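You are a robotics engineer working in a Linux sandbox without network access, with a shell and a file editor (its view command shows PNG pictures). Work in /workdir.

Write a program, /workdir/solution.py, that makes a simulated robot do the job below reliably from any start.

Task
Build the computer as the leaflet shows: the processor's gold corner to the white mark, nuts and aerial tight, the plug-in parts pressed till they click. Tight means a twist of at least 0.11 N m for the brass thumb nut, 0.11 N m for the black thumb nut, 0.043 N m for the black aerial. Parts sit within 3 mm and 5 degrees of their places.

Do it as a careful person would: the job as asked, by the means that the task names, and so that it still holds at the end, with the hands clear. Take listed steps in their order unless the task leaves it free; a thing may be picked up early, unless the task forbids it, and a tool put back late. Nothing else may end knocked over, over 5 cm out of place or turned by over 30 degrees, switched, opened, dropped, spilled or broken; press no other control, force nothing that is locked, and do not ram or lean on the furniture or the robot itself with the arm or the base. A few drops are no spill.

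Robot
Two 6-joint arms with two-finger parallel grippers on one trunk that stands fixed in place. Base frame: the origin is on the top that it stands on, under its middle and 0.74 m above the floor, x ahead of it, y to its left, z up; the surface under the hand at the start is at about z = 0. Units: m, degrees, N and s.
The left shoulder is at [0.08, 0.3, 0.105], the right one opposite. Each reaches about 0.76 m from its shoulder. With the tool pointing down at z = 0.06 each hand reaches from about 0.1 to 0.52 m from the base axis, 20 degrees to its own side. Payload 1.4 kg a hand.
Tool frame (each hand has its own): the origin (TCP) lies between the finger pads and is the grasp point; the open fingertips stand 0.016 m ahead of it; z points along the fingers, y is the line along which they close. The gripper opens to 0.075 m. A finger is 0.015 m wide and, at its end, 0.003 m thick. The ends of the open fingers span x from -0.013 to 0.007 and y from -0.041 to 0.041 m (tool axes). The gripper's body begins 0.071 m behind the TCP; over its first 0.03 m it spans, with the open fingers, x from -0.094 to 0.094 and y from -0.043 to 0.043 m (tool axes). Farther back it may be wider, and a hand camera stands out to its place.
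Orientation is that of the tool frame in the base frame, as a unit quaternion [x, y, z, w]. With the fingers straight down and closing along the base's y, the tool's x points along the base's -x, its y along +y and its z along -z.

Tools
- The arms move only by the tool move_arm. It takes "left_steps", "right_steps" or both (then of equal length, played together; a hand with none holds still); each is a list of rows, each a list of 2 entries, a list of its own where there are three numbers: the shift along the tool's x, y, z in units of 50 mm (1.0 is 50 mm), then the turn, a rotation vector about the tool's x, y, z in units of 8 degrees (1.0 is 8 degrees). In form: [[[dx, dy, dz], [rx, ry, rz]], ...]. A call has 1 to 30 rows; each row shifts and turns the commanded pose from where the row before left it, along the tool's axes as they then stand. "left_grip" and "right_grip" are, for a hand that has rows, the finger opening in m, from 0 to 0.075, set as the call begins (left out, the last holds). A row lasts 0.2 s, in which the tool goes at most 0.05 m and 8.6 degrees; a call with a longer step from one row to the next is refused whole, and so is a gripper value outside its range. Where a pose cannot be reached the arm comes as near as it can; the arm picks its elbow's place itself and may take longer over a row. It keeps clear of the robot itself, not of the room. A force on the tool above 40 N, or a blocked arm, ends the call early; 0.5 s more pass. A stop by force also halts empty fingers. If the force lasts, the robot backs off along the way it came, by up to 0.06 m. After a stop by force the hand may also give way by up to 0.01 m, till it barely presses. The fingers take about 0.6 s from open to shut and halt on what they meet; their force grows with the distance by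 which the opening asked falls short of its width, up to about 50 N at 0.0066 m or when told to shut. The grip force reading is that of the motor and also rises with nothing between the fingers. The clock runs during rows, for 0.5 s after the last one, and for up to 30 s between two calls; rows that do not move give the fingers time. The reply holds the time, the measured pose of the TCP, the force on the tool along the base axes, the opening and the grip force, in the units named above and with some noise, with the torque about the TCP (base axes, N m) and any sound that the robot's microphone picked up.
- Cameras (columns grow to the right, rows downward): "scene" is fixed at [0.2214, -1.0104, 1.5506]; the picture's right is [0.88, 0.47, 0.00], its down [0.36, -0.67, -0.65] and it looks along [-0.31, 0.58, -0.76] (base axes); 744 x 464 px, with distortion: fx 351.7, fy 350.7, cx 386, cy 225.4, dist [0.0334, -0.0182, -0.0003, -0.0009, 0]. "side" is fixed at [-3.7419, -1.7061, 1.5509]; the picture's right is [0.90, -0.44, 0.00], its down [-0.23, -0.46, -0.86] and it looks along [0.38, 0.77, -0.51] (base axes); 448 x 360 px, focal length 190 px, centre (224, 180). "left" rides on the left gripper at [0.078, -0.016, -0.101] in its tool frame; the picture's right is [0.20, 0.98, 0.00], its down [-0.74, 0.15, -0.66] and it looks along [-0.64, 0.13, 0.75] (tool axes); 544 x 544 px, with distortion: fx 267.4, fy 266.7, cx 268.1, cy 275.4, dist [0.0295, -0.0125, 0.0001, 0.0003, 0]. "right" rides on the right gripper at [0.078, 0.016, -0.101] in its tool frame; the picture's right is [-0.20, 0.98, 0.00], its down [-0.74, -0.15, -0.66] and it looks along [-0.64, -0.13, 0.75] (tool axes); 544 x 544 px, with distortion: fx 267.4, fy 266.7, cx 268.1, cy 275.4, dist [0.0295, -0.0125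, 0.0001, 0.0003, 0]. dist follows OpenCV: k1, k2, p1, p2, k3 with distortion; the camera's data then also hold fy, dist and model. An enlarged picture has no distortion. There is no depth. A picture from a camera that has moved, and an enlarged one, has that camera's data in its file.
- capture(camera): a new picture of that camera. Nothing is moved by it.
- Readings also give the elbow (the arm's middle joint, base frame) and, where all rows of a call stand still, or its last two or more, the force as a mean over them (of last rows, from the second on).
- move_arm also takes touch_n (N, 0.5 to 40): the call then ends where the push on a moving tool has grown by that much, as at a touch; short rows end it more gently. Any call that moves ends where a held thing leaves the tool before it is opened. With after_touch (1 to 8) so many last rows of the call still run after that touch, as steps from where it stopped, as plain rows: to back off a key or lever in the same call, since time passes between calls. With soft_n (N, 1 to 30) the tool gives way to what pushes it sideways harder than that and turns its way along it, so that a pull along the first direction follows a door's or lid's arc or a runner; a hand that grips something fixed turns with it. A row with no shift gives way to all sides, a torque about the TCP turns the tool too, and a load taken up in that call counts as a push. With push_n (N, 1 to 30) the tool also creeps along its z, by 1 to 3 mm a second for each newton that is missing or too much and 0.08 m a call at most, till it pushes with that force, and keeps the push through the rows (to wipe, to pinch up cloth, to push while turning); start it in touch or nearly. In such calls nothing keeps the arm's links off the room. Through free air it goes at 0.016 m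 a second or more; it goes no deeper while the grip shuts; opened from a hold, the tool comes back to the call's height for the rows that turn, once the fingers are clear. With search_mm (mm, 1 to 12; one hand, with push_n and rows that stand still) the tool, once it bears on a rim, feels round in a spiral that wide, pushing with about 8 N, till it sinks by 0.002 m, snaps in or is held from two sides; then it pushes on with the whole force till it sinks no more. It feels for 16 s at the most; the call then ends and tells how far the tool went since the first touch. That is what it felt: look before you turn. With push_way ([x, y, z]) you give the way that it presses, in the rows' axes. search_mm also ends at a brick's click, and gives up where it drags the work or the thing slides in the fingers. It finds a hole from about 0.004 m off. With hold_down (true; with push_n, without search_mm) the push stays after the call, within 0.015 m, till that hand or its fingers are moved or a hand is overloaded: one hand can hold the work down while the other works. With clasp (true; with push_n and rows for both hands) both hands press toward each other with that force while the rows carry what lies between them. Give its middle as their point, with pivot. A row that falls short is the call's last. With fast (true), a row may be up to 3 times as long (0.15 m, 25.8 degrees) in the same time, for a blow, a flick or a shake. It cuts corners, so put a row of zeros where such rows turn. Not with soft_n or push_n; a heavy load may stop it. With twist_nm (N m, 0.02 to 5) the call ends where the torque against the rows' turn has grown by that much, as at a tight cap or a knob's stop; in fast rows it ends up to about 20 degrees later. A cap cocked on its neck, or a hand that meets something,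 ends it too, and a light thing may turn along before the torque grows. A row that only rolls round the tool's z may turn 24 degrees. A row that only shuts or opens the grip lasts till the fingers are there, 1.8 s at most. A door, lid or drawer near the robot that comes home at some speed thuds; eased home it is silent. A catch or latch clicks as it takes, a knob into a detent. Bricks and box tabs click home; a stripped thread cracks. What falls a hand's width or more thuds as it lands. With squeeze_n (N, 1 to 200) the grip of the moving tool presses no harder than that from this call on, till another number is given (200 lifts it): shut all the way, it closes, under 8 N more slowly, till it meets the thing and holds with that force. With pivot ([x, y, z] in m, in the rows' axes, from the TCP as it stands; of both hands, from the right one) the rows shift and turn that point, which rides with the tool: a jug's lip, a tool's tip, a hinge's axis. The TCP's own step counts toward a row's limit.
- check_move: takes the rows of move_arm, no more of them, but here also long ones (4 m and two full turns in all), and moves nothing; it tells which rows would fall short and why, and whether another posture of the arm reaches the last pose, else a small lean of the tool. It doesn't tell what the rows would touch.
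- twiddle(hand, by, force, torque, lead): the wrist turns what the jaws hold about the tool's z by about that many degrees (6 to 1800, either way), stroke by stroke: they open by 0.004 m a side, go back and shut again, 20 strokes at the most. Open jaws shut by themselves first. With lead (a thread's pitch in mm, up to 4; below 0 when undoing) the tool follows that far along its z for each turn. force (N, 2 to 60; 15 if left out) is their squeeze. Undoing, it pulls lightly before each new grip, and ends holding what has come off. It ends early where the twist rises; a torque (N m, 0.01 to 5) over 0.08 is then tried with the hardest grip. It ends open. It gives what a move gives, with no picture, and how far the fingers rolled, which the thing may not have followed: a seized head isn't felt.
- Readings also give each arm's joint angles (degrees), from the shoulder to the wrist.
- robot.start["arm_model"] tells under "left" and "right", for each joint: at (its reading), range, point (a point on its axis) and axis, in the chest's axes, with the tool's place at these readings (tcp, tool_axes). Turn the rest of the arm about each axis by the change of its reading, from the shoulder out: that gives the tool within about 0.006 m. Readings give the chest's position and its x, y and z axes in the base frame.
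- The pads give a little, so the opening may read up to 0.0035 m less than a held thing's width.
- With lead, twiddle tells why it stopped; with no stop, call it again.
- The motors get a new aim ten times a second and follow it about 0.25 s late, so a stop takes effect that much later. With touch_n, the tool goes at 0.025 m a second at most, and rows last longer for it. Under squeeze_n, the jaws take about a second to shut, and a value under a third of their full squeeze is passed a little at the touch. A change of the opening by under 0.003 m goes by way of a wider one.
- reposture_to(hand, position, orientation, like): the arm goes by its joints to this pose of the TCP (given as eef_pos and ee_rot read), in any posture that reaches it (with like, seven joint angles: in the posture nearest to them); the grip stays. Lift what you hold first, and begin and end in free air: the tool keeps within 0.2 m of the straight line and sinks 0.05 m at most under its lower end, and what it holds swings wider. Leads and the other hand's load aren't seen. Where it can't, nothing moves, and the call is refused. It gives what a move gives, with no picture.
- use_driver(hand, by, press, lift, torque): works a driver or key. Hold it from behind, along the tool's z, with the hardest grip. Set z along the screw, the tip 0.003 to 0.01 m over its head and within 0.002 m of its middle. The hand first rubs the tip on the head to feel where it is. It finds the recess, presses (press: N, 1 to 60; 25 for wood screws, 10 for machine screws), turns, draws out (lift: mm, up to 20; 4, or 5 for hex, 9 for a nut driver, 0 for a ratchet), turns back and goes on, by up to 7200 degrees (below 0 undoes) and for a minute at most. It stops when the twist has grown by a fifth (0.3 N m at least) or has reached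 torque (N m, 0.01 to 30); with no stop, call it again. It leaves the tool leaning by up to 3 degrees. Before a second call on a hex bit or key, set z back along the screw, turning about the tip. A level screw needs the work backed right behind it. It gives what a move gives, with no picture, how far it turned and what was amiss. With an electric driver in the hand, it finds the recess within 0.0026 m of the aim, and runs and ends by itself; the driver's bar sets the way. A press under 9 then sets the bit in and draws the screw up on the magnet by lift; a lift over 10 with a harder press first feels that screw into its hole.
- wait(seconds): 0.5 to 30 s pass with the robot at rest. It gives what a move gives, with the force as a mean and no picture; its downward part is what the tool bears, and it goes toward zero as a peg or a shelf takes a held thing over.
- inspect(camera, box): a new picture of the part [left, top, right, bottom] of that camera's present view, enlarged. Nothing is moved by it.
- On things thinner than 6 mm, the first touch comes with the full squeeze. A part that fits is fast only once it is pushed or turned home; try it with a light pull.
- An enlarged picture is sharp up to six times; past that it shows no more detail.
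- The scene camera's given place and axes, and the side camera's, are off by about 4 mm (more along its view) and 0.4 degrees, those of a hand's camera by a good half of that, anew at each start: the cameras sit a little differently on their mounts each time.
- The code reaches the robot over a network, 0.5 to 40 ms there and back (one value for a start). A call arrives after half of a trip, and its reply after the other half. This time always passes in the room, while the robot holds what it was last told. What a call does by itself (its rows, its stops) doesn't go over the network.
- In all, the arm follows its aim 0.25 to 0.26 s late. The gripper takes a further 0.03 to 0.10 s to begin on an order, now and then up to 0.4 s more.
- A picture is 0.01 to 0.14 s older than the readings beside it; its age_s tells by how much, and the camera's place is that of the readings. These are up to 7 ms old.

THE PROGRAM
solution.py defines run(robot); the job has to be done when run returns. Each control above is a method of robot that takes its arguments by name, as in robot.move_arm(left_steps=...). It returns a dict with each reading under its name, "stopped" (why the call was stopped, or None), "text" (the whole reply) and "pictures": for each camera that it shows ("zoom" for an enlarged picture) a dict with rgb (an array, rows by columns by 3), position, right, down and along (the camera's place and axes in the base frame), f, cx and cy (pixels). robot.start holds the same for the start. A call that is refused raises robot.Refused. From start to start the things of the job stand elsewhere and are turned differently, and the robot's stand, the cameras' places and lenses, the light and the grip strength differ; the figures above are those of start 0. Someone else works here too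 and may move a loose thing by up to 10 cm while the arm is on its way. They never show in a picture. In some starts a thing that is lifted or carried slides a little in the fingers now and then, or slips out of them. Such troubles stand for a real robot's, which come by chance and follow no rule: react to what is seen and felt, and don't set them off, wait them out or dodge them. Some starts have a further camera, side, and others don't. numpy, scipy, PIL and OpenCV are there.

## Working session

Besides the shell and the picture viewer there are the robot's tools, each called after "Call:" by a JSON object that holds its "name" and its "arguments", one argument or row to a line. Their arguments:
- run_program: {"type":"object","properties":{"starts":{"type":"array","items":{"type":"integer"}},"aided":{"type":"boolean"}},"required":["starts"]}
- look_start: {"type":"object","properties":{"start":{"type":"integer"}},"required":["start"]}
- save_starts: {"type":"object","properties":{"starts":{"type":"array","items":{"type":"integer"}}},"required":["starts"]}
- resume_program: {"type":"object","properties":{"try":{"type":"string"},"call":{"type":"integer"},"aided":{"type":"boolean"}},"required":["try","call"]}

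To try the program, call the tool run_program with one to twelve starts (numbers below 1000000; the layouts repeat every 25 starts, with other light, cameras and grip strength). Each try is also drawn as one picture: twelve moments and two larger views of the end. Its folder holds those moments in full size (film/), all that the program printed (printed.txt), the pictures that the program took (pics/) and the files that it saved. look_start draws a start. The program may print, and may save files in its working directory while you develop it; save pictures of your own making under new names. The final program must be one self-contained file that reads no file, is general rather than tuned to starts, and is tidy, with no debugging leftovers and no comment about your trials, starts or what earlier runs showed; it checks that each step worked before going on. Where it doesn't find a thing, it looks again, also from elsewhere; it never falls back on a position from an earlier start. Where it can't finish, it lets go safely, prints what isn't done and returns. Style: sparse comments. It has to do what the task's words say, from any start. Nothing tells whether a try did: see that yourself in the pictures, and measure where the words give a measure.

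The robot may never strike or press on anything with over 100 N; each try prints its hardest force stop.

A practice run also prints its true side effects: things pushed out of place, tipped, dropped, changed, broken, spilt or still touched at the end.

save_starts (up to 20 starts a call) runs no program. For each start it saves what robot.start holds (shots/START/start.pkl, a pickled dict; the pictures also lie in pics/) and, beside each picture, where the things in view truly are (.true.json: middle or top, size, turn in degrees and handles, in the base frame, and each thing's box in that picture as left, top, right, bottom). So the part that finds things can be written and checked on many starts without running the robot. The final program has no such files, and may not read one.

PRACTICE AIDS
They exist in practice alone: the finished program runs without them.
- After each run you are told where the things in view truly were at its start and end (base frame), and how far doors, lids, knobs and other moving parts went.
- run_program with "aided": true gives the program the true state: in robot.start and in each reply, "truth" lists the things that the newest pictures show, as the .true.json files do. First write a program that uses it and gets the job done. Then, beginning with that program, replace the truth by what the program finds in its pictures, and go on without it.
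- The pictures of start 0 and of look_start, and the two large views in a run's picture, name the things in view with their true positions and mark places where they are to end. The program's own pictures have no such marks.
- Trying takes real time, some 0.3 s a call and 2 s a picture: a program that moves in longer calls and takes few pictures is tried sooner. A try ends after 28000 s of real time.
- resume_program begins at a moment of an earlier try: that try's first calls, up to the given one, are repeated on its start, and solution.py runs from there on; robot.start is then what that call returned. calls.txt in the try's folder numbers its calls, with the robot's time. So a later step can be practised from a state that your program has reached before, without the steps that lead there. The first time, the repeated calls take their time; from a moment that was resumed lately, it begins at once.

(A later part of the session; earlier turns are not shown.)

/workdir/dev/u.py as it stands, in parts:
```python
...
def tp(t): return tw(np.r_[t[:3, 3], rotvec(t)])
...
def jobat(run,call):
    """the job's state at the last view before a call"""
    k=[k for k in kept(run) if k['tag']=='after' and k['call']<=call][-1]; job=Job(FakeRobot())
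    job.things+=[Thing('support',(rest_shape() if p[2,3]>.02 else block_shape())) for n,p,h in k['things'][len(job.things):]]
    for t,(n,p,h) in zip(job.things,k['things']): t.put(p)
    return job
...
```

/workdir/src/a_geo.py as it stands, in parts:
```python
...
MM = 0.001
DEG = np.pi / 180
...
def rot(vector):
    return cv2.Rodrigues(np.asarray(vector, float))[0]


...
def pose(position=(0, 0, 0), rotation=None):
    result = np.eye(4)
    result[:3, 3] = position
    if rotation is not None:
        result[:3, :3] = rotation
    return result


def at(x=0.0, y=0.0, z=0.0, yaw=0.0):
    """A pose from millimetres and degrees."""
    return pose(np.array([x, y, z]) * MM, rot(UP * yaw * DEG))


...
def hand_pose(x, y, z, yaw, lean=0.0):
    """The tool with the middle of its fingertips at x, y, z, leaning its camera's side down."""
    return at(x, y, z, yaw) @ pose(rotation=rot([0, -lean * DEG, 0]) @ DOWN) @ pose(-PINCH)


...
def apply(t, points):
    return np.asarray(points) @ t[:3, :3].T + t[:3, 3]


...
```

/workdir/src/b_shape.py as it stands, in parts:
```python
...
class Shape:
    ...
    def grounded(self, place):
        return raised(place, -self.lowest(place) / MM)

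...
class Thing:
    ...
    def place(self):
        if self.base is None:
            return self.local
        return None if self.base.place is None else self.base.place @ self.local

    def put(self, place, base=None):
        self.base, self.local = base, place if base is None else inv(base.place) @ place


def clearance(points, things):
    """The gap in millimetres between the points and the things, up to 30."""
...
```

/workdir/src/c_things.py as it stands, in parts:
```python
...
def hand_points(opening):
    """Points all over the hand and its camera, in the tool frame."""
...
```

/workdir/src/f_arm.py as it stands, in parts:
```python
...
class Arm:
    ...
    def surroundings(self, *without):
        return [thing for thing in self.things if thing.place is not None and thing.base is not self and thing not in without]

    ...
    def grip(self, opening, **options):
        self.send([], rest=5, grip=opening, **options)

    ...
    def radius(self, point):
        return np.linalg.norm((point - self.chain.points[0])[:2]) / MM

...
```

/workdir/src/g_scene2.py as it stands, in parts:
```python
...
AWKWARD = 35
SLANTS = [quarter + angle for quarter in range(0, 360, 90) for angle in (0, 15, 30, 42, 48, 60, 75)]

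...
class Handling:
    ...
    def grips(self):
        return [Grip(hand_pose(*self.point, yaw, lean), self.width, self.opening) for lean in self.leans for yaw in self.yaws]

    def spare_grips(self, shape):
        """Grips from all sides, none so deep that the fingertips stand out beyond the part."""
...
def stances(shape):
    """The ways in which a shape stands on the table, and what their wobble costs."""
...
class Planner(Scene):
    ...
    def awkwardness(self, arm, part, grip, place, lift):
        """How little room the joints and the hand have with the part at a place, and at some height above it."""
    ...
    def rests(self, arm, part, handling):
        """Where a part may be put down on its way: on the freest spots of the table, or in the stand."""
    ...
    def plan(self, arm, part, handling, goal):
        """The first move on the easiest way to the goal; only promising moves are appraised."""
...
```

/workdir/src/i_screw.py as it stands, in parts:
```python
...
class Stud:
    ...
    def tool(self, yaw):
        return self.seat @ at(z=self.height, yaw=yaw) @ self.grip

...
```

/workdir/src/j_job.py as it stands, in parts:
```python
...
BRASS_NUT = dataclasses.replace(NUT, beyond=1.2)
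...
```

```bash
cd /workdir; for r in 035_start106 022_start34 035_start110; do echo $r; cut -c1-100 runs/$r/printed.txt; done; grep -l "Stopped" runs/03*/printed.txt | while read f; do echo $f $(grep Stopped $f | cut -c1-90); done; cat dev/x_nut.py dev/x_drop.py dev/x_fetch.py
```

```text
035_start106
Trying again, as the brass nut slipped out of the fingers.
Trying again, as the heat sink slipped out of the fingers.
Trying again, as something is in the way at the memory stick.
Trying again, as something is in the way at the memory stick.
Stopped, as something is in the way at the memory stick. Not done: first memory stick, second memory
022_start34
Trying again, as the black nut slipped out of the fingers.
Trying again, as the black nut could not be picked up.
Stopped, as there is no way to grip the black nut. Not done: near black nut, tightening the far blac
035_start110
Trying again, as the main board slipped out of the fingers.
Trying again, as the left arm was stopped.
Trying again, as something is in the way at the heat sink.
Trying again, as there is nothing on the stud.
Trying again, as something is in the way at the network card.
Trying again, as something is in the way at the network card.
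Stopped, as something is in the way at the network card. Not done: network card, boot stick, aerial.
runs/034_start53/printed.txt Stopped, as 'NoneType' object is not subscriptable. Not done: brass nut B.
runs/035_start100/printed.txt Stopped, as there is nothing on the stud. Not done: far black nut, near black nut, tighten
runs/035_start104/printed.txt Stopped, as the disk does not go in. Not done: first disk, second disk, network card, boot
runs/035_start106/printed.txt Stopped, as something is in the way at the memory stick. Not done: first memory stick, sec
runs/035_start110/printed.txt Stopped, as something is in the way at the network card. Not done: network card, boot stic
runs/035_start111/printed.txt Stopped, as the left arm was stopped. Not done: heat sink, far black nut, near black nut,
runs/036_start113/printed.txt Stopped, as the fingers missed the processor. Not done: processor, heat sink, far black nu
runs/036_start116/printed.txt Stopped, as the fingers missed the processor. Not done: processor, heat sink, far black nu
runs/036_start123/printed.txt Stopped, as the fingers missed the processor. Not done: processor, heat sink, far black nu
runs/038_start207/printed.txt Stopped, as there is no way to grip the brass nut. Not done: brass nut B, processor, heat


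def x_probe(job, arm, part, handling, level, grip, yaws, squeeze):
    def log(tag):
        note('PROBE', tag, round(yaw_of(inv(level) @ arm.place @ inv(grip)), 1), 'T', round(float(arm.torque @ arm.place[:3, 2]), 3), 'lag', (arm.command - arm.joints)[5] / DEG, 'open', arm.opening / MM, 'F', arm.robot.last[arm.side + '_finger_force'], arm.force)
    def see():
        arm.look(apply(part.place, part.shape.points)); truth(job, part)
    log('stopped'); see()
    arm.heard = ''
    for s in (4, 8, 15, 25, 200):
        now = yaws[0] + wrap(yaw_of(inv(level) @ arm.place @ inv(grip)) - yaws[0] + 100) - 100
        mid = yaws[len(yaws) // 3]
        job.swing(arm, level, grip, np.linspace(now, mid, int(abs(now - mid) / 17) + 2)[1:], handling.opening, squeeze_n=200, fast=True)
        arm.arrive(level @ at(yaw=mid) @ grip, PINCH, 2)
        for k in range(1, 3):
            arm.send([arm.solve(level @ at(yaw=mid - 3 * k) @ grip, arm.command) + arm.trim], rest=3); log('free')
        arm.grip(0, squeeze_n=s); log(f'shut {s}')
        top = 0
        for k in range(3, 13):
            arm.send([arm.solve(level @ at(yaw=mid - 3 * k) @ grip, arm.command) + arm.trim], rest=3); log(s)
            top = max(top, abs(arm.torque @ arm.place[:3, 2]))
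            if 'crack' in arm.heard: see(); return True
        see()
    job.rounds = getattr(job, 'rounds', 0) + 1
    return top > 0.1 or job.rounds > 1

def _nut(job, part, seat, squeeze):
    handling = Handling(21, grips(0, 0, 14.5, [0], (8, 14, 20, 26, 32)), 12.5, 9)
    handling.twist = 0.13
    job.screw(job.right, part, handling, job.board.place @ seat, squeeze)
def _far(job, parts): return sorted(parts, key=lambda p: -np.linalg.norm((p.place[:3, 3] - job.right.chain.points[0])[:2]) * (p.base is None))[0]
def x_A(job): _nut(job, _far(job, job.brass), at(-77, 77), 8)
def x_B(job): _nut(job, _far(job, job.brass), at(77, -77), 15)
def x_C(job): _nut(job, _far(job, job.black), at(43, 28, 39.3), 10)
def x_D(job): _nut(job, _far(job, job.black), at(-43, 28, 39.3), 10)
def x_aer(job):
    handling = Handling(9.4, grips(0, 0, 72, [0], (26, 32, 38, 44)), 11, 10, 16)
    handling.twist = 0.1
    job.screw(job.right, job.aerial, handling, job.board.place @ at(72, -2, 27), 8)


def _seed(job): return int(abs(job.left.robot.start['pictures']['scene']['position'][0]) * 1e4)
def drop_on_way(job, arm, part, fraction):
    def cut(stations, **k):
        del arm.send
        path = arm.between([arm.command, *stations], 30)
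        arm.send(path[:max(2, int(len(path) * fraction))], rest=0)
        note('DROP', part.name, tp(part.place)); keep('drop', name=part.name, place=part.place)
        job.last = part.place
        part.base = part.local = None
        arm.grip(arm.opening / MM + 8, squeeze_n=200)
        raise Trouble(f"the {part.name} was let fall")
    arm.send = cut
def x_drop(job, only=None):
    if 'offers' in job.__dict__: return
    rng = np.random.default_rng(_seed(job)); offers, perform, dropped = job.offers, job.perform, set()
    def offers2(arm, part, handling, base, goal):
        if part not in dropped and base is not job.stand and (only is None or part in only):
            dropped.add(part); drop_on_way(job, arm, part, rng.uniform(0.15, 0.8))
        return offers(arm, part, handling, base, goal)
    def perform2(arm, part, *a):
        try: perform(arm, part, *a)
        except Trouble as t:
            note('FAILED', str(t)); print('FAILED', t)
            if part is job.board: raise
    job.offers, job.perform = offers2, perform2
def x_heavy(job): x_drop(job, [job.board, job.supply])
def x_light(job): x_drop(job, [t for t in job.things if t is not job.board])


def x_fetch(job):
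    def perform2(arm, part, handling, base, seat, *a):
        if arm.radius(part.place[:3, 3]) > 128: return
        job.board.put(job.frame.place @ at(0, 55, 11.6))
        try:
            job.pick(arm, part, dataclasses.replace(handling, leans=(8,)), base.place @ at(77, -77))
            job.lay(arm, part, handling, job.origin)
        except Trouble as t:
            note('FAILED', str(t)); print('FAILED', t); job.let_go(arm, handling.opening)
    job.perform = perform2
```

```bash
cd /workdir; cat > dev/t_crowd.py <<'E'
from u import *
import u,sys,time
u.note=lambda *a:None
mode=sys.argv[1]; rng=np.random.default_rng(1); res=[]
for i in range(int(sys.argv[2])):
    job=jobat('037_start131',300); arm=job.right
    job.board.put(job.frame.place@at(0,55,11.6),job.frame)
    part=job.brass[1]; sh=part.shape; job.brass[0].put(job.frame.place@at(-77,132,11.1),job.frame)
    lie=lambda x,y,yaw: sh.grounded(at(x,y,0,yaw)@pose(rotation=rot([90*DEG,0,0]))@pose(-sh.centre))
    kind=i%4
    job.black[1].put(at(194,-347,0)); job.black[0].put(lie(269,-386,rng.uniform(0,360)) if kind==0 else at(269,-386,0))
    other=[job.black[0],job.black[0],job.supply,job.stand][kind]
    a=rng.uniform(0,2*np.pi) if kind<3 else rng.uniform(.7*np.pi,1.5*np.pi); yaw=rng.uniform(0,360); c=apply(other.place,other.shape.centre)[:2]/MM
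    for r in range(15,200):
        P=lie(*(c+r*np.array([np.cos(a),np.sin(a)])),yaw)
        if clearance(apply(P,sh.points),[other])>0.3: break
    part.put(None)
    if clearance(apply(P,sh.points),arm.surroundings())<0: continue
    part.put(P)
    h=dataclasses.replace(BRASS_NUT,leans=(26,))
    if mode=='z': h=dataclasses.replace(h,pinches=[*h.pinches,(15,Z,(0,0,7.5))])
    t=time.time(); m=job.plan(arm,part,h,job.frame.place@at(77,-22,11.1))
    print(i,kind,tp(P)[:2].round(),round(arm.radius(P[:3,3])),'NONE' if m.grip is None else f'{m.cost:.0f} w{m.grip.width:g}',round(time.time()-t),'s',flush=True)
E
cd dev; python t_crowd.py o 32 > ../tmp/o.txt & cd /workdir/dev; python t_crowd.py z 32 > ../tmp/z.txt; wait; paste ../tmp/o.txt <(cut -d']' -f2 ../tmp/z.txt)
```

```text
0 0 [ 281. -387.] 238 NONE 5 s	 238 NONE 9 s
1 1 [ 282. -396.] 242 NONE 8 s	 242 NONE 12 s
2 2 [ 127. -209.] 113 NONE 2 s	 113 NONE 6 s
3 3 [ 321. -294.] 261 NONE 4 s	 261 NONE 7 s
4 0 [ 271. -410.] 238 NONE 5 s	 238 NONE 8 s
5 1 [ 266. -365.] 216 NONE 1 s	 216 NONE 5 s
6 2 [ 133. -179.] 141 NONE 5 s	 141 NONE 8 s
7 3 [ 305. -212.] 261 NONE 6 s	 261 NONE 19 s
8 0 [ 275. -364.] 224 NONE 1 s	 224 NONE 7 s
9 1 [ 264. -374.] 218 NONE 4 s	 218 NONE 6 s
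10 2 [ 196. -228.] 154 NONE 1 s	 154 NONE 20 s
11 3 [ 331. -388.] 285 NONE 4 s	 285 NONE 22 s
12 0 [ 281. -362.] 230 NONE 4 s	 230 NONE 10 s
13 1 [ 240. -383.] 198 NONE 1 s	 198 NONE 12 s
14 2 [ 121. -271.] 67 NONE 2 s	 67 NONE 4 s
15 3 [ 328. -333.] 270 NONE 4 s	 270 NONE 5 s
16 0 [ 247. -397.] 211 NONE 1 s	 211 NONE 12 s
17 1 [ 297. -382.] 251 NONE 1 s	 251 NONE 11 s
18 2 [ 194. -283.] 135 NONE 1 s	 135 NONE 3 s
19 3 [ 323. -245.] 268 NONE 7 s	 268 NONE 7 s
20 0 [ 258. -387.] 216 NONE 6 s	 216 NONE 7 s
21 1 [ 288. -366.] 238 NONE 7 s	 238 NONE 7 s
22 2 [ 138. -285.] 79 NONE 2 s	 79 NONE 3 s
23 3 [ 323. -227.] 273 NONE 6 s	 273 NONE 6 s
24 0 [ 293. -371.] 244 NONE 4 s	 244 NONE 4 s
25 1 [ 288. -397.] 248 NONE 2 s	 248 NONE 10 s
26 2 [ 111. -225.] 90 NONE 7 s	 90 NONE 7 s
27 3 [ 353. -193.] 312 NONE 4 s	 312 NONE 5 s
28 0 [ 272. -406.] 237 NONE 7 s	 237 NONE 12 s
29 1 [ 280. -369.] 230 NONE 1 s	 230 NONE 12 s
30 2 [ 179. -284.] 120 NONE 4 s	 120 NONE 5 s
31 3 [ 310. -221.] 263 NONE 6 s	 263 NONE 11 s
```

```bash
cd /workdir; grep -h "arcs\|=====" runs/037_start131/log.txt | head -8; ./py <<'E'
job=jobat('037_start131',300)
for t in job.things: print(t.name, None if t.place is None else tp(t.place).round())
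E
```

```text
[72] ===== main board 82.7
[115] ===== brass nut A 159.6
[115] arcs [None, (134, -16), (144, -16), (144, -16), (144, -16)]
[250] ===== brass nut B 369.3
[250] arcs [(137, 27), (127, 27), (117, 27), (117, 37), (117, 37)]
[425] arcs [(137, 27), (127, 27), (117, 27), (117, 37), (117, 37)]
[458] ===== processor 683.4
[500] ===== heat sink 731.9
frame [352.   0.   8.   0.   0.  -0.]
parts stand [ 414. -278.    0.   -0.    0.    5.]
main board [353.  55.  19.  -0.  -0.  -0.]
processor [456. 423.  17.  -0.  -0.  56.]
heat sink [203. 228.  -2.   0.  -0. -68.]
fan [184. 366.   1.   0.  -0. -10.]
power supply [ 155. -231.    0.   -0.    0.   81.]
brass nut [ 170. -491.    1.    0.    0.  -60.]
brass nut [276. 133.  19.  -0.  -0.  -0.]
black nut [ 251. -361.   -0.   -0.   -0.   -0.]
black nut [ 247. -269.    0.   -0.    0.    0.]
memory stick [ 409. -213.    8.   -0.    0.    5.]
memory stick [ 412. -248.    8.   -0.    0.    5.]
disk [ 441. -314.    8.   -0.    0.    5.]
disk [ 483. -311.    8.   -0.    0.    5.]
network card [ 401. -318.    8.    0.   -3.    5.]
boot stick [ 351. -296.    8.   -0.    0.    5.]
aerial [ 356. -346.    8.   -0.    0.    5.]
robot [0. 0. 0. 0. 0. 0.]
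support [407. 268.  23.  -0.  -0.  -6.]
```

```bash
cd /workdir; ./py <<'E'
import time
job=jobat('037_start131',300); arm=job.right
part=job.brass[0]; sh=part.shape
lie=lambda x,y,yaw: sh.grounded(at(x,y,0,yaw)@pose(rotation=rot([90*DEG,0,0]))@pose(-sh.centre))
print([(tp(s.place),s.cost) for s in stances(sh)], sh.period)
for lean in (8,14,26):
  for yaw in (0,60,120,180,240,300):
    part.put(lie(260,-450,yaw))
    h=dataclasses.replace(BRASS_NUT,leans=(lean,))
    t=time.time(); m=job.plan(arm,part,h,job.frame.place@at(77,-22,11.1))
    print(lean,yaw,tp(part.place)[:3],m.cost,round(time.time()-t))
E
```

```text
[(array([  0.,   0.,  15., 180.,   0.,   0.]), np.float64(0.35377358490566035)), (array([ -0.,   0.,   0.,   0.,   0., 180.]), np.float64(0.625)), (array([  7.5 ,  -0.  ,  10.6 ,  69.28, -69.28, -69.28]), np.float64(1.0707070707070707)), (array([  6.5 ,   3.75,  10.6 ,  80.93, -46.72, -46.72]), np.float64(1.0707070707070707)), (array([  3.75,   6.49,  10.6 ,  87.75, -23.51, -23.51]), np.float64(1.0707070707070707)), (array([  0.  ,   7.5 ,  10.6 ,  69.28, -69.28,  69.28]), np.float64(1.070707070707071)), (array([ -3.75,   6.5 ,  10.6 ,  90.73, -52.38,  90.73]), np.float64(1.070707070707071)), (array([ -6.5 ,   3.75,  10.6 , 110.4 , -29.58, 110.4 ]), np.float64(1.070707070707071)), (array([-7.5 ,  0.  , 10.6 , 69.28, 69.28, 69.28]), np.float64(1.0707070707070707)), (array([-6.5 , -3.75, 10.6 , 52.38, 90.73, 90.73]), np.float64(1.0707070707070707)), (array([ -3.75,  -6.49,  10.6 ,  29.58, 110.4 , 110.4 ]), np.float64(1.0707070707070707)), (array([  0.  ,  -7.5 ,  10.6 , -69.28,  69.28,  69.28]), np.float64(1.0707070707070707)), (array([  3.75,  -6.5 ,  10.6 , -90.73,  52.38,  90.73]), np.float64(1.0707070707070707)), (array([   6.5 ,   -3.75,   10.6 , -110.4 ,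   29.58,  110.4 ]), np.float64(1.0707070707070707))] 15
8 0 [ 260.  -442.5   10.6] inf 2
8 60 [ 253.51 -446.25   10.6 ] inf 3
8 120 [ 253.5  -453.75   10.6 ] inf 1
8 180 [ 260.  -457.5   10.6] inf 2
8 240 [ 266.49 -453.75   10.6 ] inf 3
8 300 [ 266.5  -446.25   10.6 ] inf 3
14 0 [ 260.  -442.5   10.6] inf 2
14 60 [ 253.51 -446.25   10.6 ] inf 4
14 120 [ 253.5  -453.75   10.6 ] inf 2
14 180 [ 260.  -457.5   10.6] inf 2
14 240 [ 266.49 -453.75   10.6 ] inf 3
14 300 [ 266.5  -446.25   10.6 ] inf 3
26 0 [ 260.  -442.5   10.6] inf 2
26 60 [ 253.51 -446.25   10.6 ] inf 4
26 120 [ 253.5  -453.75   10.6 ] inf 2
26 180 [ 260.  -457.5   10.6] inf 3
26 240 [ 266.49 -453.75   10.6 ] inf 3
26 300 [ 266.5  -446.25   10.6 ] inf 3
```

```bash
cd /workdir; ./py <<'E'
import time
job=jobat('037_start131',300); arm=job.right
part=job.brass[0]; sh=part.shape
part.put(at(260,-450,0))
h=dataclasses.replace(BRASS_NUT,leans=(14,)); goal=job.frame.place@at(77,-22,11.1)
m=job.plan(arm,part,h,goal); print(m.cost)
g=h.grips()[0]
print([round(job.awkwardness(arm,part,g,goal@at(yaw=y),21)) if np.isfinite(job.awkwardness(arm,part,g,goal@at(yaw=y),21)) else None for y in range(0,360,15)])
sp=h.spare_grips(sh); print(len(sp))
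for g in sp: print(tp(g.tool)[:3], g.tool[:3,2].round(2), g.aside)
E
grep -h -A3 "RETRY the brass" runs/036_start121/log.txt | head; grep "choose brass" runs/036_start121/log.txt runs/035_start106/log.txt
```

```text
choose brass nut [0.5, 1.6] [0.0, 0.0, 14.5, 0.0, -14.0, 0.0] [-36.0, -3.0, 131.0, 39.0, 89.0, -6.0] 25 2
0.4591232117322784
[21, 7, 4, 3, 2, 2, 2, 2, 2, 3, None, None, None, None, None, None, None, None, None, None, 3, 2, 2, 3]
80
[  3.   -22.    21.92] [-0.37  0.   -0.93] -22
[  7.   -22.    21.92] [-0.37  0.   -0.93] -22
[  3.63 -22.    21.63] [-0.45  0.   -0.89] -22
[  7.63 -22.    21.63] [-0.45  0.   -0.89] -22
[  4.24 -22.    21.28] [-0.53  0.   -0.85] -22
[  8.24 -22.    21.28] [-0.53  0.   -0.85] -22
[  4.93 -22.    20.8 ] [-0.62  0.   -0.79] -22
[  8.93 -22.    20.8 ] [-0.62  0.   -0.79] -22
[ 3.    0.   21.92] [-0.37  0.   -0.93] 0
[ 7.    0.   21.92] [-0.37  0.   -0.93] 0
[ 3.63  0.   21.63] [-0.45  0.   -0.89] 0
[ 7.63  0.   21.63] [-0.45  0.   -0.89] 0
[ 4.24  0.   21.28] [-0.53  0.   -0.85] 0
[ 8.24  0.   21.28] [-0.53  0.   -0.85] 0
[ 4.93  0.   20.8 ] [-0.62  0.   -0.79] 0
[ 8.93  0.   20.8 ] [-0.62  0.   -0.79] 0
[ 3.   22.   21.92] [-0.37  0.   -0.93] 22
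[ 7.   22.   21.92] [-0.37  0.   -0.93] 22
[ 3.63 22.   21.63] [-0.45  0.   -0.89] 22
[ 7.63 22.   21.63] [-0.45  0.   -0.89] 22
[ 4.24 22.   21.28] [-0.53  0.   -0.85] 22
[ 8.24 22.   21.28] [-0.53  0.   -0.85] 22
[ 4.93 22.   20.8 ] [-0.62  0.   -0.79] 22
[ 8.93 22.   20.8 ] [-0.62  0.   -0.79] 22
[ 0.  0. 20.] [ 0.  0. -1.] 0.0
[-2.07  0.   19.73] [ 0.26  0.   -0.97] 0.0
[-4.    0.   18.93] [ 0.5   0.   -0.87] 0.0
[-5.35  0.   17.95] [ 0.67  0.   -0.74] 0.0
[-5.95  0.   17.35] [ 0.74  0.   -0.67] 0.0
[-6.93  0.   16.  ] [ 0.87  0.   -0.5 ] 0.0
[-7.73  0.   14.07] [ 0.97  0.   -0.26] 0.0
[-8.  0. 12.] [ 1.  0. -0.] 0.0
[-7.73  0.    9.93] [0.97 0.   0.26] 0.0
[-6.93  0.    8.  ] [0.87 0.   0.5 ] 0.0
[-13.47   0.    -0.13] [0.74 0.   0.67] 0.0
[-11.56   0.    -0.83] [0.67 0.   0.74] 0.0
[-7.92  0.   -1.72] [0.5  0.   0.87] 0.0
[-3.7   0.   -1.82] [0.26 0.   0.97] 0.0
[-0.   0.  -0.8] [0. 0. 1.] 0.0
[ 3.77  0.   -2.08] [-0.26  0.    0.97] 0.0
[ 8.21  0.   -2.22] [-0.5   0.    0.87] 0.0
[12.16  0.   -1.5 ] [-0.67  0.    0.74] 0.0
[14.3   0.   -0.87] [-0.74  0.    0.67] 0.0
[6.93 0.   8.  ] [-0.87  0.    0.5 ] 0.0
[7.73 0.   9.93] [-0.97  0.    0.26] 0.0
[ 8.  0. 12.] [-1.  0.  0.] 0.0
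[ 7.73  0.   14.07] [-0.97  0.   -0.26] 0.0
[ 6.93  0.   16.  ] [-0.87  0.   -0.5 ] 0.0
[ 5.95  0.   17.35] [-0.74  0.   -0.67] 0.0
[ 5.35  0.   17.95] [-0.67  0.   -0.74] 0.0
[ 4.    0.   18.93] [-0.5   0.   -0.87] 0.0
[ 2.07  0.   19.73] [-0.26  0.   -0.97] 0.0
[ 0.  0. 20.] [ 0.  0. -1.] 0.0
[ 2.07 -0.   19.73] [-0.26  0.   -0.97] 0.0
[ 4.   -0.   18.93] [-0.5   0.   -0.87] 0.0
[ 5.35 -0.   17.95] [-0.67  0.   -0.74] 0.0
[ 5.95 -0.   17.35] [-0.74  0.   -0.67] 0.0
[ 6.93 -0.   16.  ] [-0.87  0.   -0.5 ] 0.0
[ 7.73 -0.   14.07] [-0.97  0.   -0.26] 0.0
[ 8. -0. 12.] [-1.  0. -0.] 0.0
[ 7.73 -0.    9.93] [-0.97  0.    0.26] 0.0
[ 6.93 -0.    8.  ] [-0.87  0.    0.5 ] 0.0
[13.47 -0.   -0.13] [-0.74  0.    0.67] 0.0
[11.56 -0.   -0.83] [-0.67  0.    0.74] 0.0
[ 7.92 -0.   -1.72] [-0.5   0.    0.87] 0.0
[ 3.7  -0.   -1.82] [-0.26  0.    0.97] 0.0
[ 0.  -0.  -0.8] [-0.  0.  1.] 0.0
[-3.77  0.   -2.08] [ 0.26 -0.    0.97] 0.0
[-8.21  0.   -2.22] [ 0.5  -0.    0.87] 0.0
[-12.16   0.    -1.5 ] [ 0.67 -0.    0.74] 0.0
[-14.3    0.    -0.87] [ 0.74 -0.    0.67] 0.0
[-6.93  0.    8.  ] [ 0.87 -0.    0.5 ] 0.0
[-7.73  0.    9.93] [ 0.97 -0.    0.26] 0.0
[-8.  0. 12.] [ 1. -0.  0.] 0.0
[-7.73  0.   14.07] [ 0.97 -0.   -0.26] 0.0
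[-6.93  0.   16.  ] [ 0.87 -0.   -0.5 ] 0.0
[-5.95  0.   17.35] [ 0.74 -0.   -0.67] 0.0
[-5.35  0.   17.95] [ 0.67 -0.   -0.74] 0.0
[-4.    0.   18.93] [ 0.5  -0.   -0.87] 0.0
[-2.07  0.   19.73] [ 0.26 -0.   -0.97] 0.0
[214] RETRY the brass nut slipped out of the fingers 
[217] arcs [(148, 18), (138, 28), (128, 28), (128, 38), (128, 38)]
[229] find brass nut 0.78 662 (279.71 -202.8 -4.06 9.29 9.4 -175.86)
[241] examine brass nut 0.82 660 (276.74 -204.7 -0.79 -0.08 -0.43 -86.47)
runs/036_start121/log.txt:[122] choose brass nut (0.5 1.6) (0 0 14.5 0 -14 0) (-10 -16 141 52 74 -70) 25 2
runs/036_start121/log.txt:[198] choose brass nut (0.5 1.7) (0 0 14.5 0 -8 0) (11 -19 143 57 95 85) 25 2
runs/036_start121/log.txt:[243] choose brass nut (0.4 1.6) (0 0 14.5 0 -8 0) (21 0 128 46 86 0) 25 2
runs/035_start106/log.txt:[122] choose brass nut (0.5 1.7) (0 0 14.5 0 -14 0) (20 -11 137 51 75 -68) 25 2
runs/035_start106/log.txt:[215] choose brass nut (2.3 6.7 6.4 1.8) (0 22 14.5 0 22 0) (-42 -3 141 63 77 33) (170.1 -490.52 0 0 0 -165) 606 4
runs/035_start106/log.txt:[258] choose brass nut (0.4 1.7) (0 0 14.5 0 -8 0) (-53 -4 132 47 89 0) 25 2
```

```bash
cd /workdir; ./py <<'E'
import time
job=jobat('037_start131',300); arm=job.right
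part=job.brass[0]; sh=part.shape
lie=lambda x,y,yaw: sh.grounded(at(x,y,0,yaw)@pose(rotation=rot([90*DEG,0,0]))@pose(-sh.centre))
h=dataclasses.replace(BRASS_NUT,leans=(14,)); goal=job.frame.place@at(77,-22,11.1)
part.put(lie(260,-450,60))
sp=h.spare_grips(sh)[24:52]
R=job.rests(arm,part,h); print([(tp(r.place)[:3].round(),round(r.cost,1)) for r in R[1::14]])
for g in sp:
    a=[min(job.awkwardness(arm,part,g,P@at(yaw=y),26) for y in range(0,360,15)) for P in (part.place,lie(260,-450,240),R[1].place,R[0].place)]
    print(g.tool[:3,2].round(2),np.round(a,1))
E
sed -n '/^def hand_points/,/^$/p;/^def finger_blocks/,/^$/p' src/*.py
```

```text
[(array([ 170., -490.,    0.]), np.float64(6.0)), (array([ 145., -535.,    0.]), np.float64(6.0)), (array([ 221., -491.,    0.]), np.float64(6.0))]
[ 0.  0. -1.] [inf inf 0.4 inf]
[ 0.26  0.   -0.97] [inf inf 0.5 inf]
[ 0.5   0.   -0.87] [inf inf 0.9 inf]
[ 0.67  0.   -0.74] [inf inf 1.4 inf]
[ 0.74  0.   -0.67] [inf inf 1.7 inf]
[ 0.87  0.   -0.5 ] [8.3 inf inf inf]
[ 0.97  0.   -0.26] [0.7 inf inf inf]
[ 1.  0. -0.] [0.4 inf inf inf]
[0.97 0.   0.26] [0.5 inf inf inf]
[0.87 0.   0.5 ] [0.9 inf inf inf]
[0.74 0.   0.67] [2.2 inf inf inf]
[0.67 0.   0.74] [ 4. inf inf inf]
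[0.5  0.   0.87] [inf inf inf 0.9]
[0.26 0.   0.97] [inf inf inf 0.5]
[0. 0. 1.] [inf inf inf 0.4]
[-0.26  0.    0.97] [inf inf inf 0.5]
[-0.5   0.    0.87] [inf inf inf 0.9]
[-0.67  0.    0.74] [inf inf inf 1.4]
[-0.74  0.    0.67] [inf inf inf inf]
[-0.87  0.    0.5 ] [inf 3.7 inf inf]
[-0.97  0.    0.26] [inf 0.7 inf inf]
[-1.  0.  0.] [inf 0.4 inf inf]
[-0.97  0.   -0.26] [inf 0.5 inf inf]
[-0.87  0.   -0.5 ] [inf  1. inf inf]
[-0.74  0.   -0.67] [inf 2.7 inf inf]
[-0.67  0.   -0.74] [inf inf inf inf]
[-0.5   0.   -0.87] [inf inf 0.9 inf]
[-0.26  0.   -0.97] [inf inf 0.5 inf]
def finger_blocks(opening):
    """Convex pieces of both fingers, each as its eight corners in the tool frame."""
    sections = ((15.5, -6, 7, 2.8), (-13, -27, 7.5, 7.5), (-40, -56, 9, 18), (-53, -94, 9.5, 23.5), (-70, -94, 10, 28))
    rings = [[np.array([(x, side * (opening / MM / 2 + y), z) for x in (back, front) for y in (0, thick)]) * MM
              for z, back, front, thick in sections] for side in (-1, 1)]
    return [np.vstack(pair) for ring in rings for pair in zip(ring, ring[1:])]

def hand_points(opening):
    """Points all over the hand and its camera, in the tool frame."""
    def fill(corners, counts):
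        weights = [np.c_[1 - part, part] for part in map(lambda n: np.linspace(0, 1, n), counts)]
        return np.einsum("ai,bj,ck,ijkd->abcd", *weights, corners.reshape(2, 2, 2, 3)).reshape(-1, 3)
```

```bash
cd /workdir; sed -i 's/for angle in (0, 15, 30, 42, 48, 60, 75)\]/for angle in (0, 15, 30, 36, 42, 48, 54, 60, 75)]/' src/g_scene2.py; sed -i 's/leans=(26,)/leans=(8,)/' dev/t_crowd.py; cd dev; python t_crowd.py o 32 > ../tmp/o.txt & cd /workdir/dev; python t_crowd.py z 32 > ../tmp/z.txt; wait; paste ../tmp/o.txt <(cut -d']' -f2 ../tmp/z.txt)
```

```text
0 0 [ 281. -387.] 238 NONE 5 s	 238 NONE 9 s
1 1 [ 282. -396.] 242 NONE 7 s	 242 NONE 13 s
2 2 [ 127. -209.] 113 NONE 2 s	 113 NONE 8 s
3 3 [ 321. -294.] 261 NONE 4 s	 261 NONE 12 s
4 0 [ 271. -410.] 238 NONE 6 s	 238 NONE 10 s
5 1 [ 266. -365.] 216 NONE 2 s	 216 NONE 5 s
6 2 [ 133. -179.] 141 NONE 5 s	 141 NONE 11 s
7 3 [ 305. -212.] 261 NONE 9 s	 261 NONE 13 s
8 0 [ 275. -364.] 224 NONE 2 s	 224 NONE 7 s
9 1 [ 264. -374.] 218 NONE 5 s	 218 NONE 4 s
10 2 [ 196. -228.] 154 NONE 2 s	 154 NONE 19 s
11 3 [ 331. -388.] 285 NONE 5 s	 285 NONE 9 s
12 0 [ 281. -362.] 230 NONE 4 s	 230 NONE 6 s
13 1 [ 240. -383.] 198 NONE 8 s	 198 NONE 16 s
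14 2 [ 121. -271.] 67 NONE 2 s	 67 NONE 6 s
15 3 [ 328. -333.] 270 NONE 5 s	 270 NONE 7 s
16 0 [ 247. -397.] 211 NONE 7 s	 211 NONE 13 s
17 1 [ 297. -382.] 251 NONE 2 s	 251 NONE 15 s
18 2 [ 194. -283.] 135 NONE 6 s	 135 NONE 6 s
19 3 [ 323. -245.] 268 NONE 7 s	 268 NONE 8 s
20 0 [ 258. -387.] 216 NONE 6 s	 216 NONE 7 s
21 1 [ 288. -366.] 238 NONE 5 s	 238 NONE 11 s
22 2 [ 138. -285.] 79 NONE 1 s	 79 NONE 7 s
23 3 [ 323. -227.] 273 NONE 4 s	 273 NONE 12 s
24 0 [ 293. -371.] 244 NONE 2 s	 244 NONE 8 s
25 1 [ 288. -397.] 248 NONE 1 s	 248 NONE 25 s
26 2 [ 111. -225.] 90 NONE 5 s	 90 NONE 14 s
27 3 [ 353. -193.] 312 NONE 3 s	 312 NONE 9 s
28 0 [ 272. -406.] 237 NONE 6 s	 237 NONE 26 s
29 1 [ 280. -369.] 230 NONE 1 s	 230 NONE 27 s
30 2 [ 179. -284.] 120 NONE 3 s	 120 NONE 11 s
31 3 [ 310. -221.] 263 NONE 5 s	 263 NONE 22 s
```

```bash
cd /workdir; ./py <<'E'
import time
job=jobat('037_start131',300); arm=job.right
part=job.brass[0]; sh=part.shape
lie=lambda x,y,yaw: sh.grounded(at(x,y,0,yaw)@pose(rotation=rot([90*DEG,0,0]))@pose(-sh.centre))
h=dataclasses.replace(BRASS_NUT,leans=(14,)); goal=job.frame.place@at(77,-22,11.1)
part.put(lie(260,-450,60))
sp=h.spare_grips(sh)[24:]; sp=sp[:len(sp)//2]
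R=job.rests(arm,part,h)[:14]
print('           ',[r.place[:3,2].round(1)[[0,1]].tolist() for r in R[2:]])
for g in sp:
    a=[min(job.awkwardness(arm,part,g,r.place@at(yaw=y),26) for y in range(0,360,15)) for r in R]
    print(g.tool[:3,2].round(2),' '.join('   -' if x==np.inf else f'{x:4.1f}' for x in a))
E
```

```text
            [[-0.5, 0.9], [-0.9, 0.5], [-1.0, 0.0], [-0.9, -0.5], [-0.5, -0.9], [0.0, -1.0], [0.5, -0.9], [0.9, -0.5], [1.0, -0.0], [0.9, 0.5], [0.5, 0.9], [-0.0, 1.0]]
[ 0.  0. -1.]    -  0.4    -    -    -    -    -    -    -    -    -    -    -    -
[ 0.26  0.   -0.97]    -  0.5    -    -    -    -    -    -    -    -    -    -    -    -
[ 0.5   0.   -0.87]    -  0.9    -    -    -    -    -    -    -    -    -    -    -    -
[ 0.59  0.   -0.81]    -  1.1    -    -    -    -    -    -    -    -    -    -    -    -
[ 0.67  0.   -0.74]    -  1.4    -    -    -    -    -    -    -    -    -    -    -    -
[ 0.74  0.   -0.67]    -  1.7    -    -    -    -    -    -    -    -    -    -    -    -
[ 0.81  0.   -0.59]    -    -    -    -  1.2  1.2  1.5  3.2    -  3.4  1.5  1.3  1.3    -
[ 0.87  0.   -0.5 ]    -    -    -    -  0.9  1.0  1.1  1.5  2.0  1.6  1.2  1.0  1.0    -
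[ 0.97  0.   -0.26]    -    -    -    -  0.6  0.5  0.6  0.7  0.7  0.7  0.6  0.5  0.6    -
[ 1.  0. -0.]    -    -    -    -  0.8  0.4  0.4  0.4  0.4  0.4  0.4  0.4  0.8    -
[0.97 0.   0.26]    -    -    -    -  4.3  0.5  0.5  0.5  0.5  0.5  0.5  0.5  3.7    -
[0.87 0.   0.5 ]    -    -    -    -    -  1.2  0.9  1.2  2.5  1.2  0.9  1.1    -    -
[0.81 0.   0.59]    -    -    -    -    -  1.9  1.1  1.8  5.1  1.8  1.1  1.7    -    -
[0.74 0.   0.67]    -    -    -    -    -  4.6  1.7  2.4  6.7  3.0  1.4  4.4    -    -
[0.67 0.   0.74]    -    -    -    -    -    -    -  2.9  8.5  6.0  1.7    -    -    -
[0.59 0.   0.81]  1.2    -    -    -    -    -    -    -    -    -    -    -    -    -
[0.5  0.   0.87]  0.9    -    -    -    -    -    -    -    -    -    -    -    -    -
[0.26 0.   0.97]  0.5    -    -    -    -    -    -    -    -    -    -    -    -    -
[0. 0. 1.]  0.4    -    -    -    -    -    -    -    -    -    -    -    -    -
[-0.26  0.    0.97]  0.5    -    -    -    -    -    -    -    -    -    -    -    -    -
[-0.5   0.    0.87]  0.9    -    -    -    -    -    -    -    -    -    -    -    -    -
[-0.59  0.    0.81]  1.1    -    -    -    -    -    -    -    -    -    -    -    -    -
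[-0.67  0.    0.74]  1.4    -    -    -    -    -    -    -    -    -    -    -    -    -
[-0.74  0.    0.67]    -    -    -    -    -    -    -    -    -    -    -    -    -    -
[-0.81  0.    0.59]    -    -    -  5.0  1.6  1.3  1.2  4.6    -  5.9  1.2  1.2  1.6  4.8
[-0.87  0.    0.5 ]    -    -  1.8  1.5  1.1  1.0  0.9    -    -    -  0.9  1.0  1.1  1.5
[-0.97  0.    0.26]    -    -  0.7  0.6  0.6  0.5  0.6    -    -    -  0.7  0.5  0.6  0.6
[-1.  0.  0.]    -    -  0.4  0.4  0.4  0.4  0.9    -    -    -  1.1  0.4  0.4  0.4
[-0.97  0.   -0.26]    -    -  0.5  0.5  0.5  0.6  4.4    -    -    -  6.1  0.6  0.5  0.5
[-0.87  0.   -0.5 ]    -    -  4.0  1.4  0.9  1.2    -    -    -    -    -  1.2  0.9  1.4
[-0.81  0.   -0.59]    -    -  5.7  1.9  1.1  1.8    -    -    -    -    -  2.1  1.3  1.9
[-0.74  0.   -0.67]    -    -  7.6  4.1  1.4  8.9    -    -    -    -    -    -  2.5  2.4
[-0.67  0.   -0.74]    -    -    -    -    -    -    -    -    -    -    -    -    -    -
[-0.59  0.   -0.81]    -  1.2    -    -    -    -    -    -    -    -    -    -    -    -
[-0.5   0.   -0.87]    -  0.9    -    -    -    -    -    -    -    -    -    -    -    -
[-0.26  0.   -0.97]    -  0.5    -    -    -    -    -    -    -    -    -    -    -    -
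```

```bash
cd /workdir; sed -i 's/for angle in (0, 15, 30, 36, 42, 48, 54, 60, 75)\]/for angle in (0, 15, 30, 42, 48, 60, 75)]/' src/g_scene2.py; sed -n '/def lowest/,/^class/p' src/b_shape.py | head -90;  sed -n '/^def hand_points/,/^def /p' src/*.py | tail -12; cat src/d_vision2.py; ./py <<'E'
P=hand_points(.033); P=P[P[:,2]<-.005]
for lean in (-42,-39,-36,-33,-30,36,39,42,45,48,51): print(lean, round(apply(hand_pose(0,0,11,0,lean),P)[:,2].min()/MM,1),end='; ')
E
```

```text
    def lowest(self, place):
        return apply(place, self.corners)[:, 2].min()

    def grounded(self, place):
        return raised(place, -self.lowest(place) / MM)

    def rested(self, place):
        """A measured place, set flat on the table if it nearly is; a round shape is rolled till its y is level."""
        if self.period == ROUND:
            place = place @ at(yaw=np.arctan2(place[2, 1], place[2, 0]) / DEG)
        up = place[2, :3]
        flat = place @ pose(self.centre, rot(np.cross(up.round(), up))) @ pose(-self.centre)
        lies_flat = np.abs(up).max() > np.cos(2 * DEG + 2 * MM / self.radius) and self.lowest(flat) < 4 * MM
        return self.grounded(flat) if lies_flat else place

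    def foot(self, place):
        """The middle of the side that is down at a place."""
        return np.clip(self.centre * UP - place[2, :3].round(), self.corners.min(0) * [1, 1, 0], self.corners.max(0))

    def lookalikes(self):
        """The turns about the centre that leave the shape's extent as it is."""
        size = np.ptp(self.points, axis=0)
        return [pose(self.centre, turn) @ pose(-self.centre) for turn in QUARTER_TURNS if np.allclose(np.abs(turn) @ size, size, rtol=0.1)]

    def coincides(self, a, b):
        """Whether the shape is much the same at the poses a and b."""
        step = twist_between(a @ pose(self.centre), b @ at(yaw=self.twin(inv(a) @ b)) @ pose(self.centre))
        return np.linalg.norm(step / np.repeat([self.radius, 1], 3)) < 0.25

    def twin(self, place):
        """The yaw that brings the shape nearest to the axes of the place's frame and leaves it as it looks."""
        return wrap(yaw_of(place), self.period) - yaw_of(place)

    def edges(self, eye):
        """Edge points as seen from eye, where the flanks of round things are outlines."""
        flat = (eye - self.points) * [1, 1, 0]
        toward = unit(flat)
        sine = np.clip(self.radii / np.maximum(np.linalg.norm(flat, axis=1), 1e-9), -1, 1)[:, None]
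        return self.points + self.radii[:, None] * (toward * sine + np.cross(UP, toward) * np.sqrt(1 - sine ** 2))

    def hides(self, eye, points, margin):
        """Which points lie behind the solids, these being grown by margin."""
        ray = points - eye
        ray[np.abs(ray) < 1e-9] = 1e-9
        hidden = np.zeros(len(points), bool)
        for low, high in self.boxes:
            a, b = (low - margin - eye) / ray, (high + margin - eye) / ray
            hidden |= np.minimum(a, b).max(1).clip(0) < np.minimum(np.maximum(a, b).min(1), 1)
        length = (ray[:, :2] ** 2).sum(1)
        for x, y, radius, z0, z1 in self.rods:
            start = eye[:2] - (x, y)
            middle = -(ray[:, :2] @ start) / length
            half = np.sqrt(np.maximum(middle ** 2 - (start @ start - (radius + margin) ** 2) / length, 0))
            a, b = (z0 - margin - eye[2]) / ray[:, 2], (z1 + margin - eye[2]) / ray[:, 2]
            hidden |= np.maximum(middle - half, np.minimum(a, b)).clip(0) < np.minimum(middle + half, np.maximum(a, b)).clip(None, 1)
        return hidden

    def distance(self, points):
        """How far the nearest of the points is from the solids."""
        nearest = 1.0
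        for low, high in self.boxes:
            nearest = min(nearest, gap(np.maximum(low - points, points - high)))
        for x, y, radius, z0, z1 in self.rods:
            aside = np.hypot(points[:, 0] - x, points[:, 1] - y) - radius
            nearest = min(nearest, gap(np.c_[aside, np.maximum(z0 - points[:, 2], points[:, 2] - z1)]))
        return nearest


def gap(outside):
    return float((np.linalg.norm(outside.clip(0), axis=1) + outside.max(1).clip(None, 0)).min())


class Thing:
        points.append(fill(np.array([(x, y, z) for x in xs for y in ys for z in zs]) * MM, (7, 9, 3)))
    return np.vstack(points)


ROUND = 15
BOARD_HOLES = ((-77, 77), (77, -77), (77, 77), (-60, -77))
RED, ORANGE, GOLD = ((-12, 0.55, 0), (13, 1, 9)), ((12, 0.6, 0), (29, 1, 9)), ((36, 0.5, 0), (75, 1, 9))
SLATE, TEAL = ((-30, 0, 0), (330, 0.3, 0.8)), ((170, 0.5, 0), (195, 1, 9))
GREEN, GREY, BLACK = ((95, 0.3, 0), (165, 1, 9)), ((-30, 0, 0), (330, 0.14, 9)), ((-30, 0, 0), (330, 0.45, 0.55))


def fixture_shape():


def clues(view, tints, known):
    """Each pixel's distance from edges in eight directions that no known thing accounts for, then from the tints."""
    dx, dy = (cv2.Sobel(view.image, -1, *order, scale=0.25) for order in ((1, 0), (0, 1)))
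    xx, yy, xy = (dx * dx).sum(2), (dy * dy).sum(2), (dx * dy).sum(2)
    strength, angle = 100 * np.sqrt(xx + yy) / (6 + 0.05 * view.image.mean(2)), np.arctan2(2 * xy, xx - yy) / 2
    edges = view.clear & cv2.Canny(np.int16(strength * np.cos(angle)), np.int16(strength * np.sin(angle)), 80, 130, L2gradient=True)
    layers = [edges & (np.abs(wrap(angle / DEG - 22.5 * k, 180)) < 20) for k in range(8)]
    explained = np.zeros((8, *edges.shape), np.uint8)
    for thing in known:
        pixels, normals = view.normals(thing.place, *view.outline(thing.shape, thing.place))
        explained[np.int32(np.arctan2(*normals.T[::-1]) * 8 / np.pi + 8.5) % 8, *np.int32(pixels).T[::-1]] = 1
    layers = [layer > cv2.dilate(mask, np.ones((5, 5))) for layer, mask in zip(layers, explained)]
    colours = cv2.cvtColor(view.image / np.median(view.image.max(2)[view.clear > 0]), cv2.COLOR_RGB2HSV)
    colours[..., 0] = (colours[..., 0] + 30) % 360 - 30
    layers.append(cv2.medianBlur(view.clear & np.max([cv2.inRange(colours, *tint) for tint in tints], 0), 5) > 0)
    return np.array([cv2.distanceTransform(np.uint8(~layer), cv2.DIST_L2, 3) for layer in layers])


class Hunt:
    """The search for a thing that may lie in any way, in several views at once."""

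    def __init__(self, views, shape, known):
        self.views, self.shape, self.random = views, shape, np.random.default_rng(0)
        self.clues = [clues(view, shape.tints, known) for view in views]
        self.sides = unit(self.random.normal(size=(200, 3))).astype(np.float32)
        points, tangents, counts = [], [], []
        for eye in shape.centre + 0.25 * self.sides:
            edges = shape.edges(eye)
            hidden = shape.hides(eye, edges, -0.04 * MM)
            keep = evenly(np.flatnonzero(hidden == hidden.min()), 48)
            points.append(np.vstack([edges[keep], shape.body]) - shape.centre)
            tangents.append(np.vstack([shape.tangents[keep], 0 * shape.body]))
            counts.append(np.sum(~hidden))
        self.worth = np.minimum(3 * np.array(counts) / max(counts), 1)
        self.points, self.tangents = (np.float32(part).transpose(0, 2, 1) for part in (points, tangents))

    def nearness(self, index, local, layers, tolerance):
        view, maps = self.views[index], self.clues[index]
        scale = np.float32(view.focal[0]) / np.maximum(local[:, 2], np.float32(0.02))
        x, y = (np.int32(local[:, k] * scale + np.float32(view.centre[k] + 0.5)).clip(0, len(view.clear) - 1) for k in (0, 1))
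        return np.maximum(1 - maps[layers, y, x] / (scale * np.float32(tolerance) + 1), 0)

    def score(self, turns, centres, tolerance, stride=1):
        total = 0
        for index, view in enumerate(self.views):
            into, middle = np.float32(view.camera[:3, :3].T @ turns), np.float32(apply(inv(view.camera), centres))
            side = (np.einsum("pi,pij->pj", middle, into) @ self.sides.T).argmin(1)
            local, along = into @ self.points[..., ::stride][side] + middle[..., None], into @ self.tangents[..., ::stride][side]
            dx, dy = (along[:, k] * local[:, 2] - along[:, 2] * local[:, k] for k in (0, 1))
            layers = np.int32(np.arctan2(dx, -dy) * np.float32(8 / np.pi) + np.float32(8.5)) & 7
            layers[:, 48 // stride:] = 8
            near = self.nearness(index, local, layers, tolerance)
            total += self.worth[side] * near[:, :48 // stride].mean(1) * (1 + near[:, 48 // stride:].mean(1))
        return total / len(self.views) / 2 * (centres[:, 0] < LEAFLET + 0.02)

    def guesses(self, point, count):
        """Random poses round a point, at places that have the right colour."""
        radius = self.shape.radius
        centres = self.random.uniform((-0.2, -0.2, 0), (0.2, 0.2, 1), (10 * count, 3))
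        centres = np.c_[centres[:, :2] + point[:2], centres[:, 2] ** 2 * (0.07 + radius / 2)]
        colour = sum(self.nearness(index, apply(inv(view.camera), centres), 8, radius / 2) for index, view in enumerate(self.views))
        weights = colour ** 5 * (centres[:, 0] < LEAFLET + 0.02) + 1e-9
        centres = self.random.choice(centres, count, p=weights / weights.sum())
        turns = Rotation.random(count, self.random).as_matrix()
        lowest = (turns[:, 2] @ (evenly(self.shape.points, 40) - self.shape.centre).T).min(1) + centres[:, 2]
        return turns[lowest > -radius / 5], centres[lowest > -radius / 5]

    def poses(self, point, count):
        """The poses round a point that agree best with the views, climbing from many guesses."""
        radius, found = self.shape.radius, []
        for _ in range(30):
            turns, centres = self.guesses(point, 20000)
            best = np.argsort(-self.score(turns, centres, radius / 5, 2))[:80]
            found.append((turns[best], centres[best]))
        turns, centres = map(np.concatenate, zip(*found))
        for share, kept in zip(np.geomspace(0.2, 0.03, 10), np.geomspace(1500, 100, 10).astype(int)):
            tolerance = share * radius + 0.7 * MM
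            scores = self.score(turns, centres, tolerance)
            for _ in range(30):
                steps = self.random.normal(size=(len(turns), 6)) * self.random.random((len(turns), 6)) ** 2 * share
                tried = Rotation.from_rotvec(2 * steps[:, 3:]).as_matrix() @ turns, centres + steps[:, :3] * radius
                score = self.score(*tried, tolerance)
                better = score > scores
                turns[better], centres[better], scores[better] = tried[0][better], tried[1][better], score[better]
            best = np.argsort(-scores)[:kept]
            turns, centres = turns[best], centres[best]
        places = []
        for centre, turn in zip(centres, turns):
            place = pose(centre, turn) @ pose(-self.shape.centre)
            if len(places) < count and not any(self.shape.coincides(place, other) for other in places):
                places.append(place)
        return places
-42 -6.6; -39 -0.8; -36 5.1; -33 11.0; -30 12.5; 36 18.5; 39 17.7; 42 17.0; 45 11.7; 48 4.1; 51 -3.4; 
```

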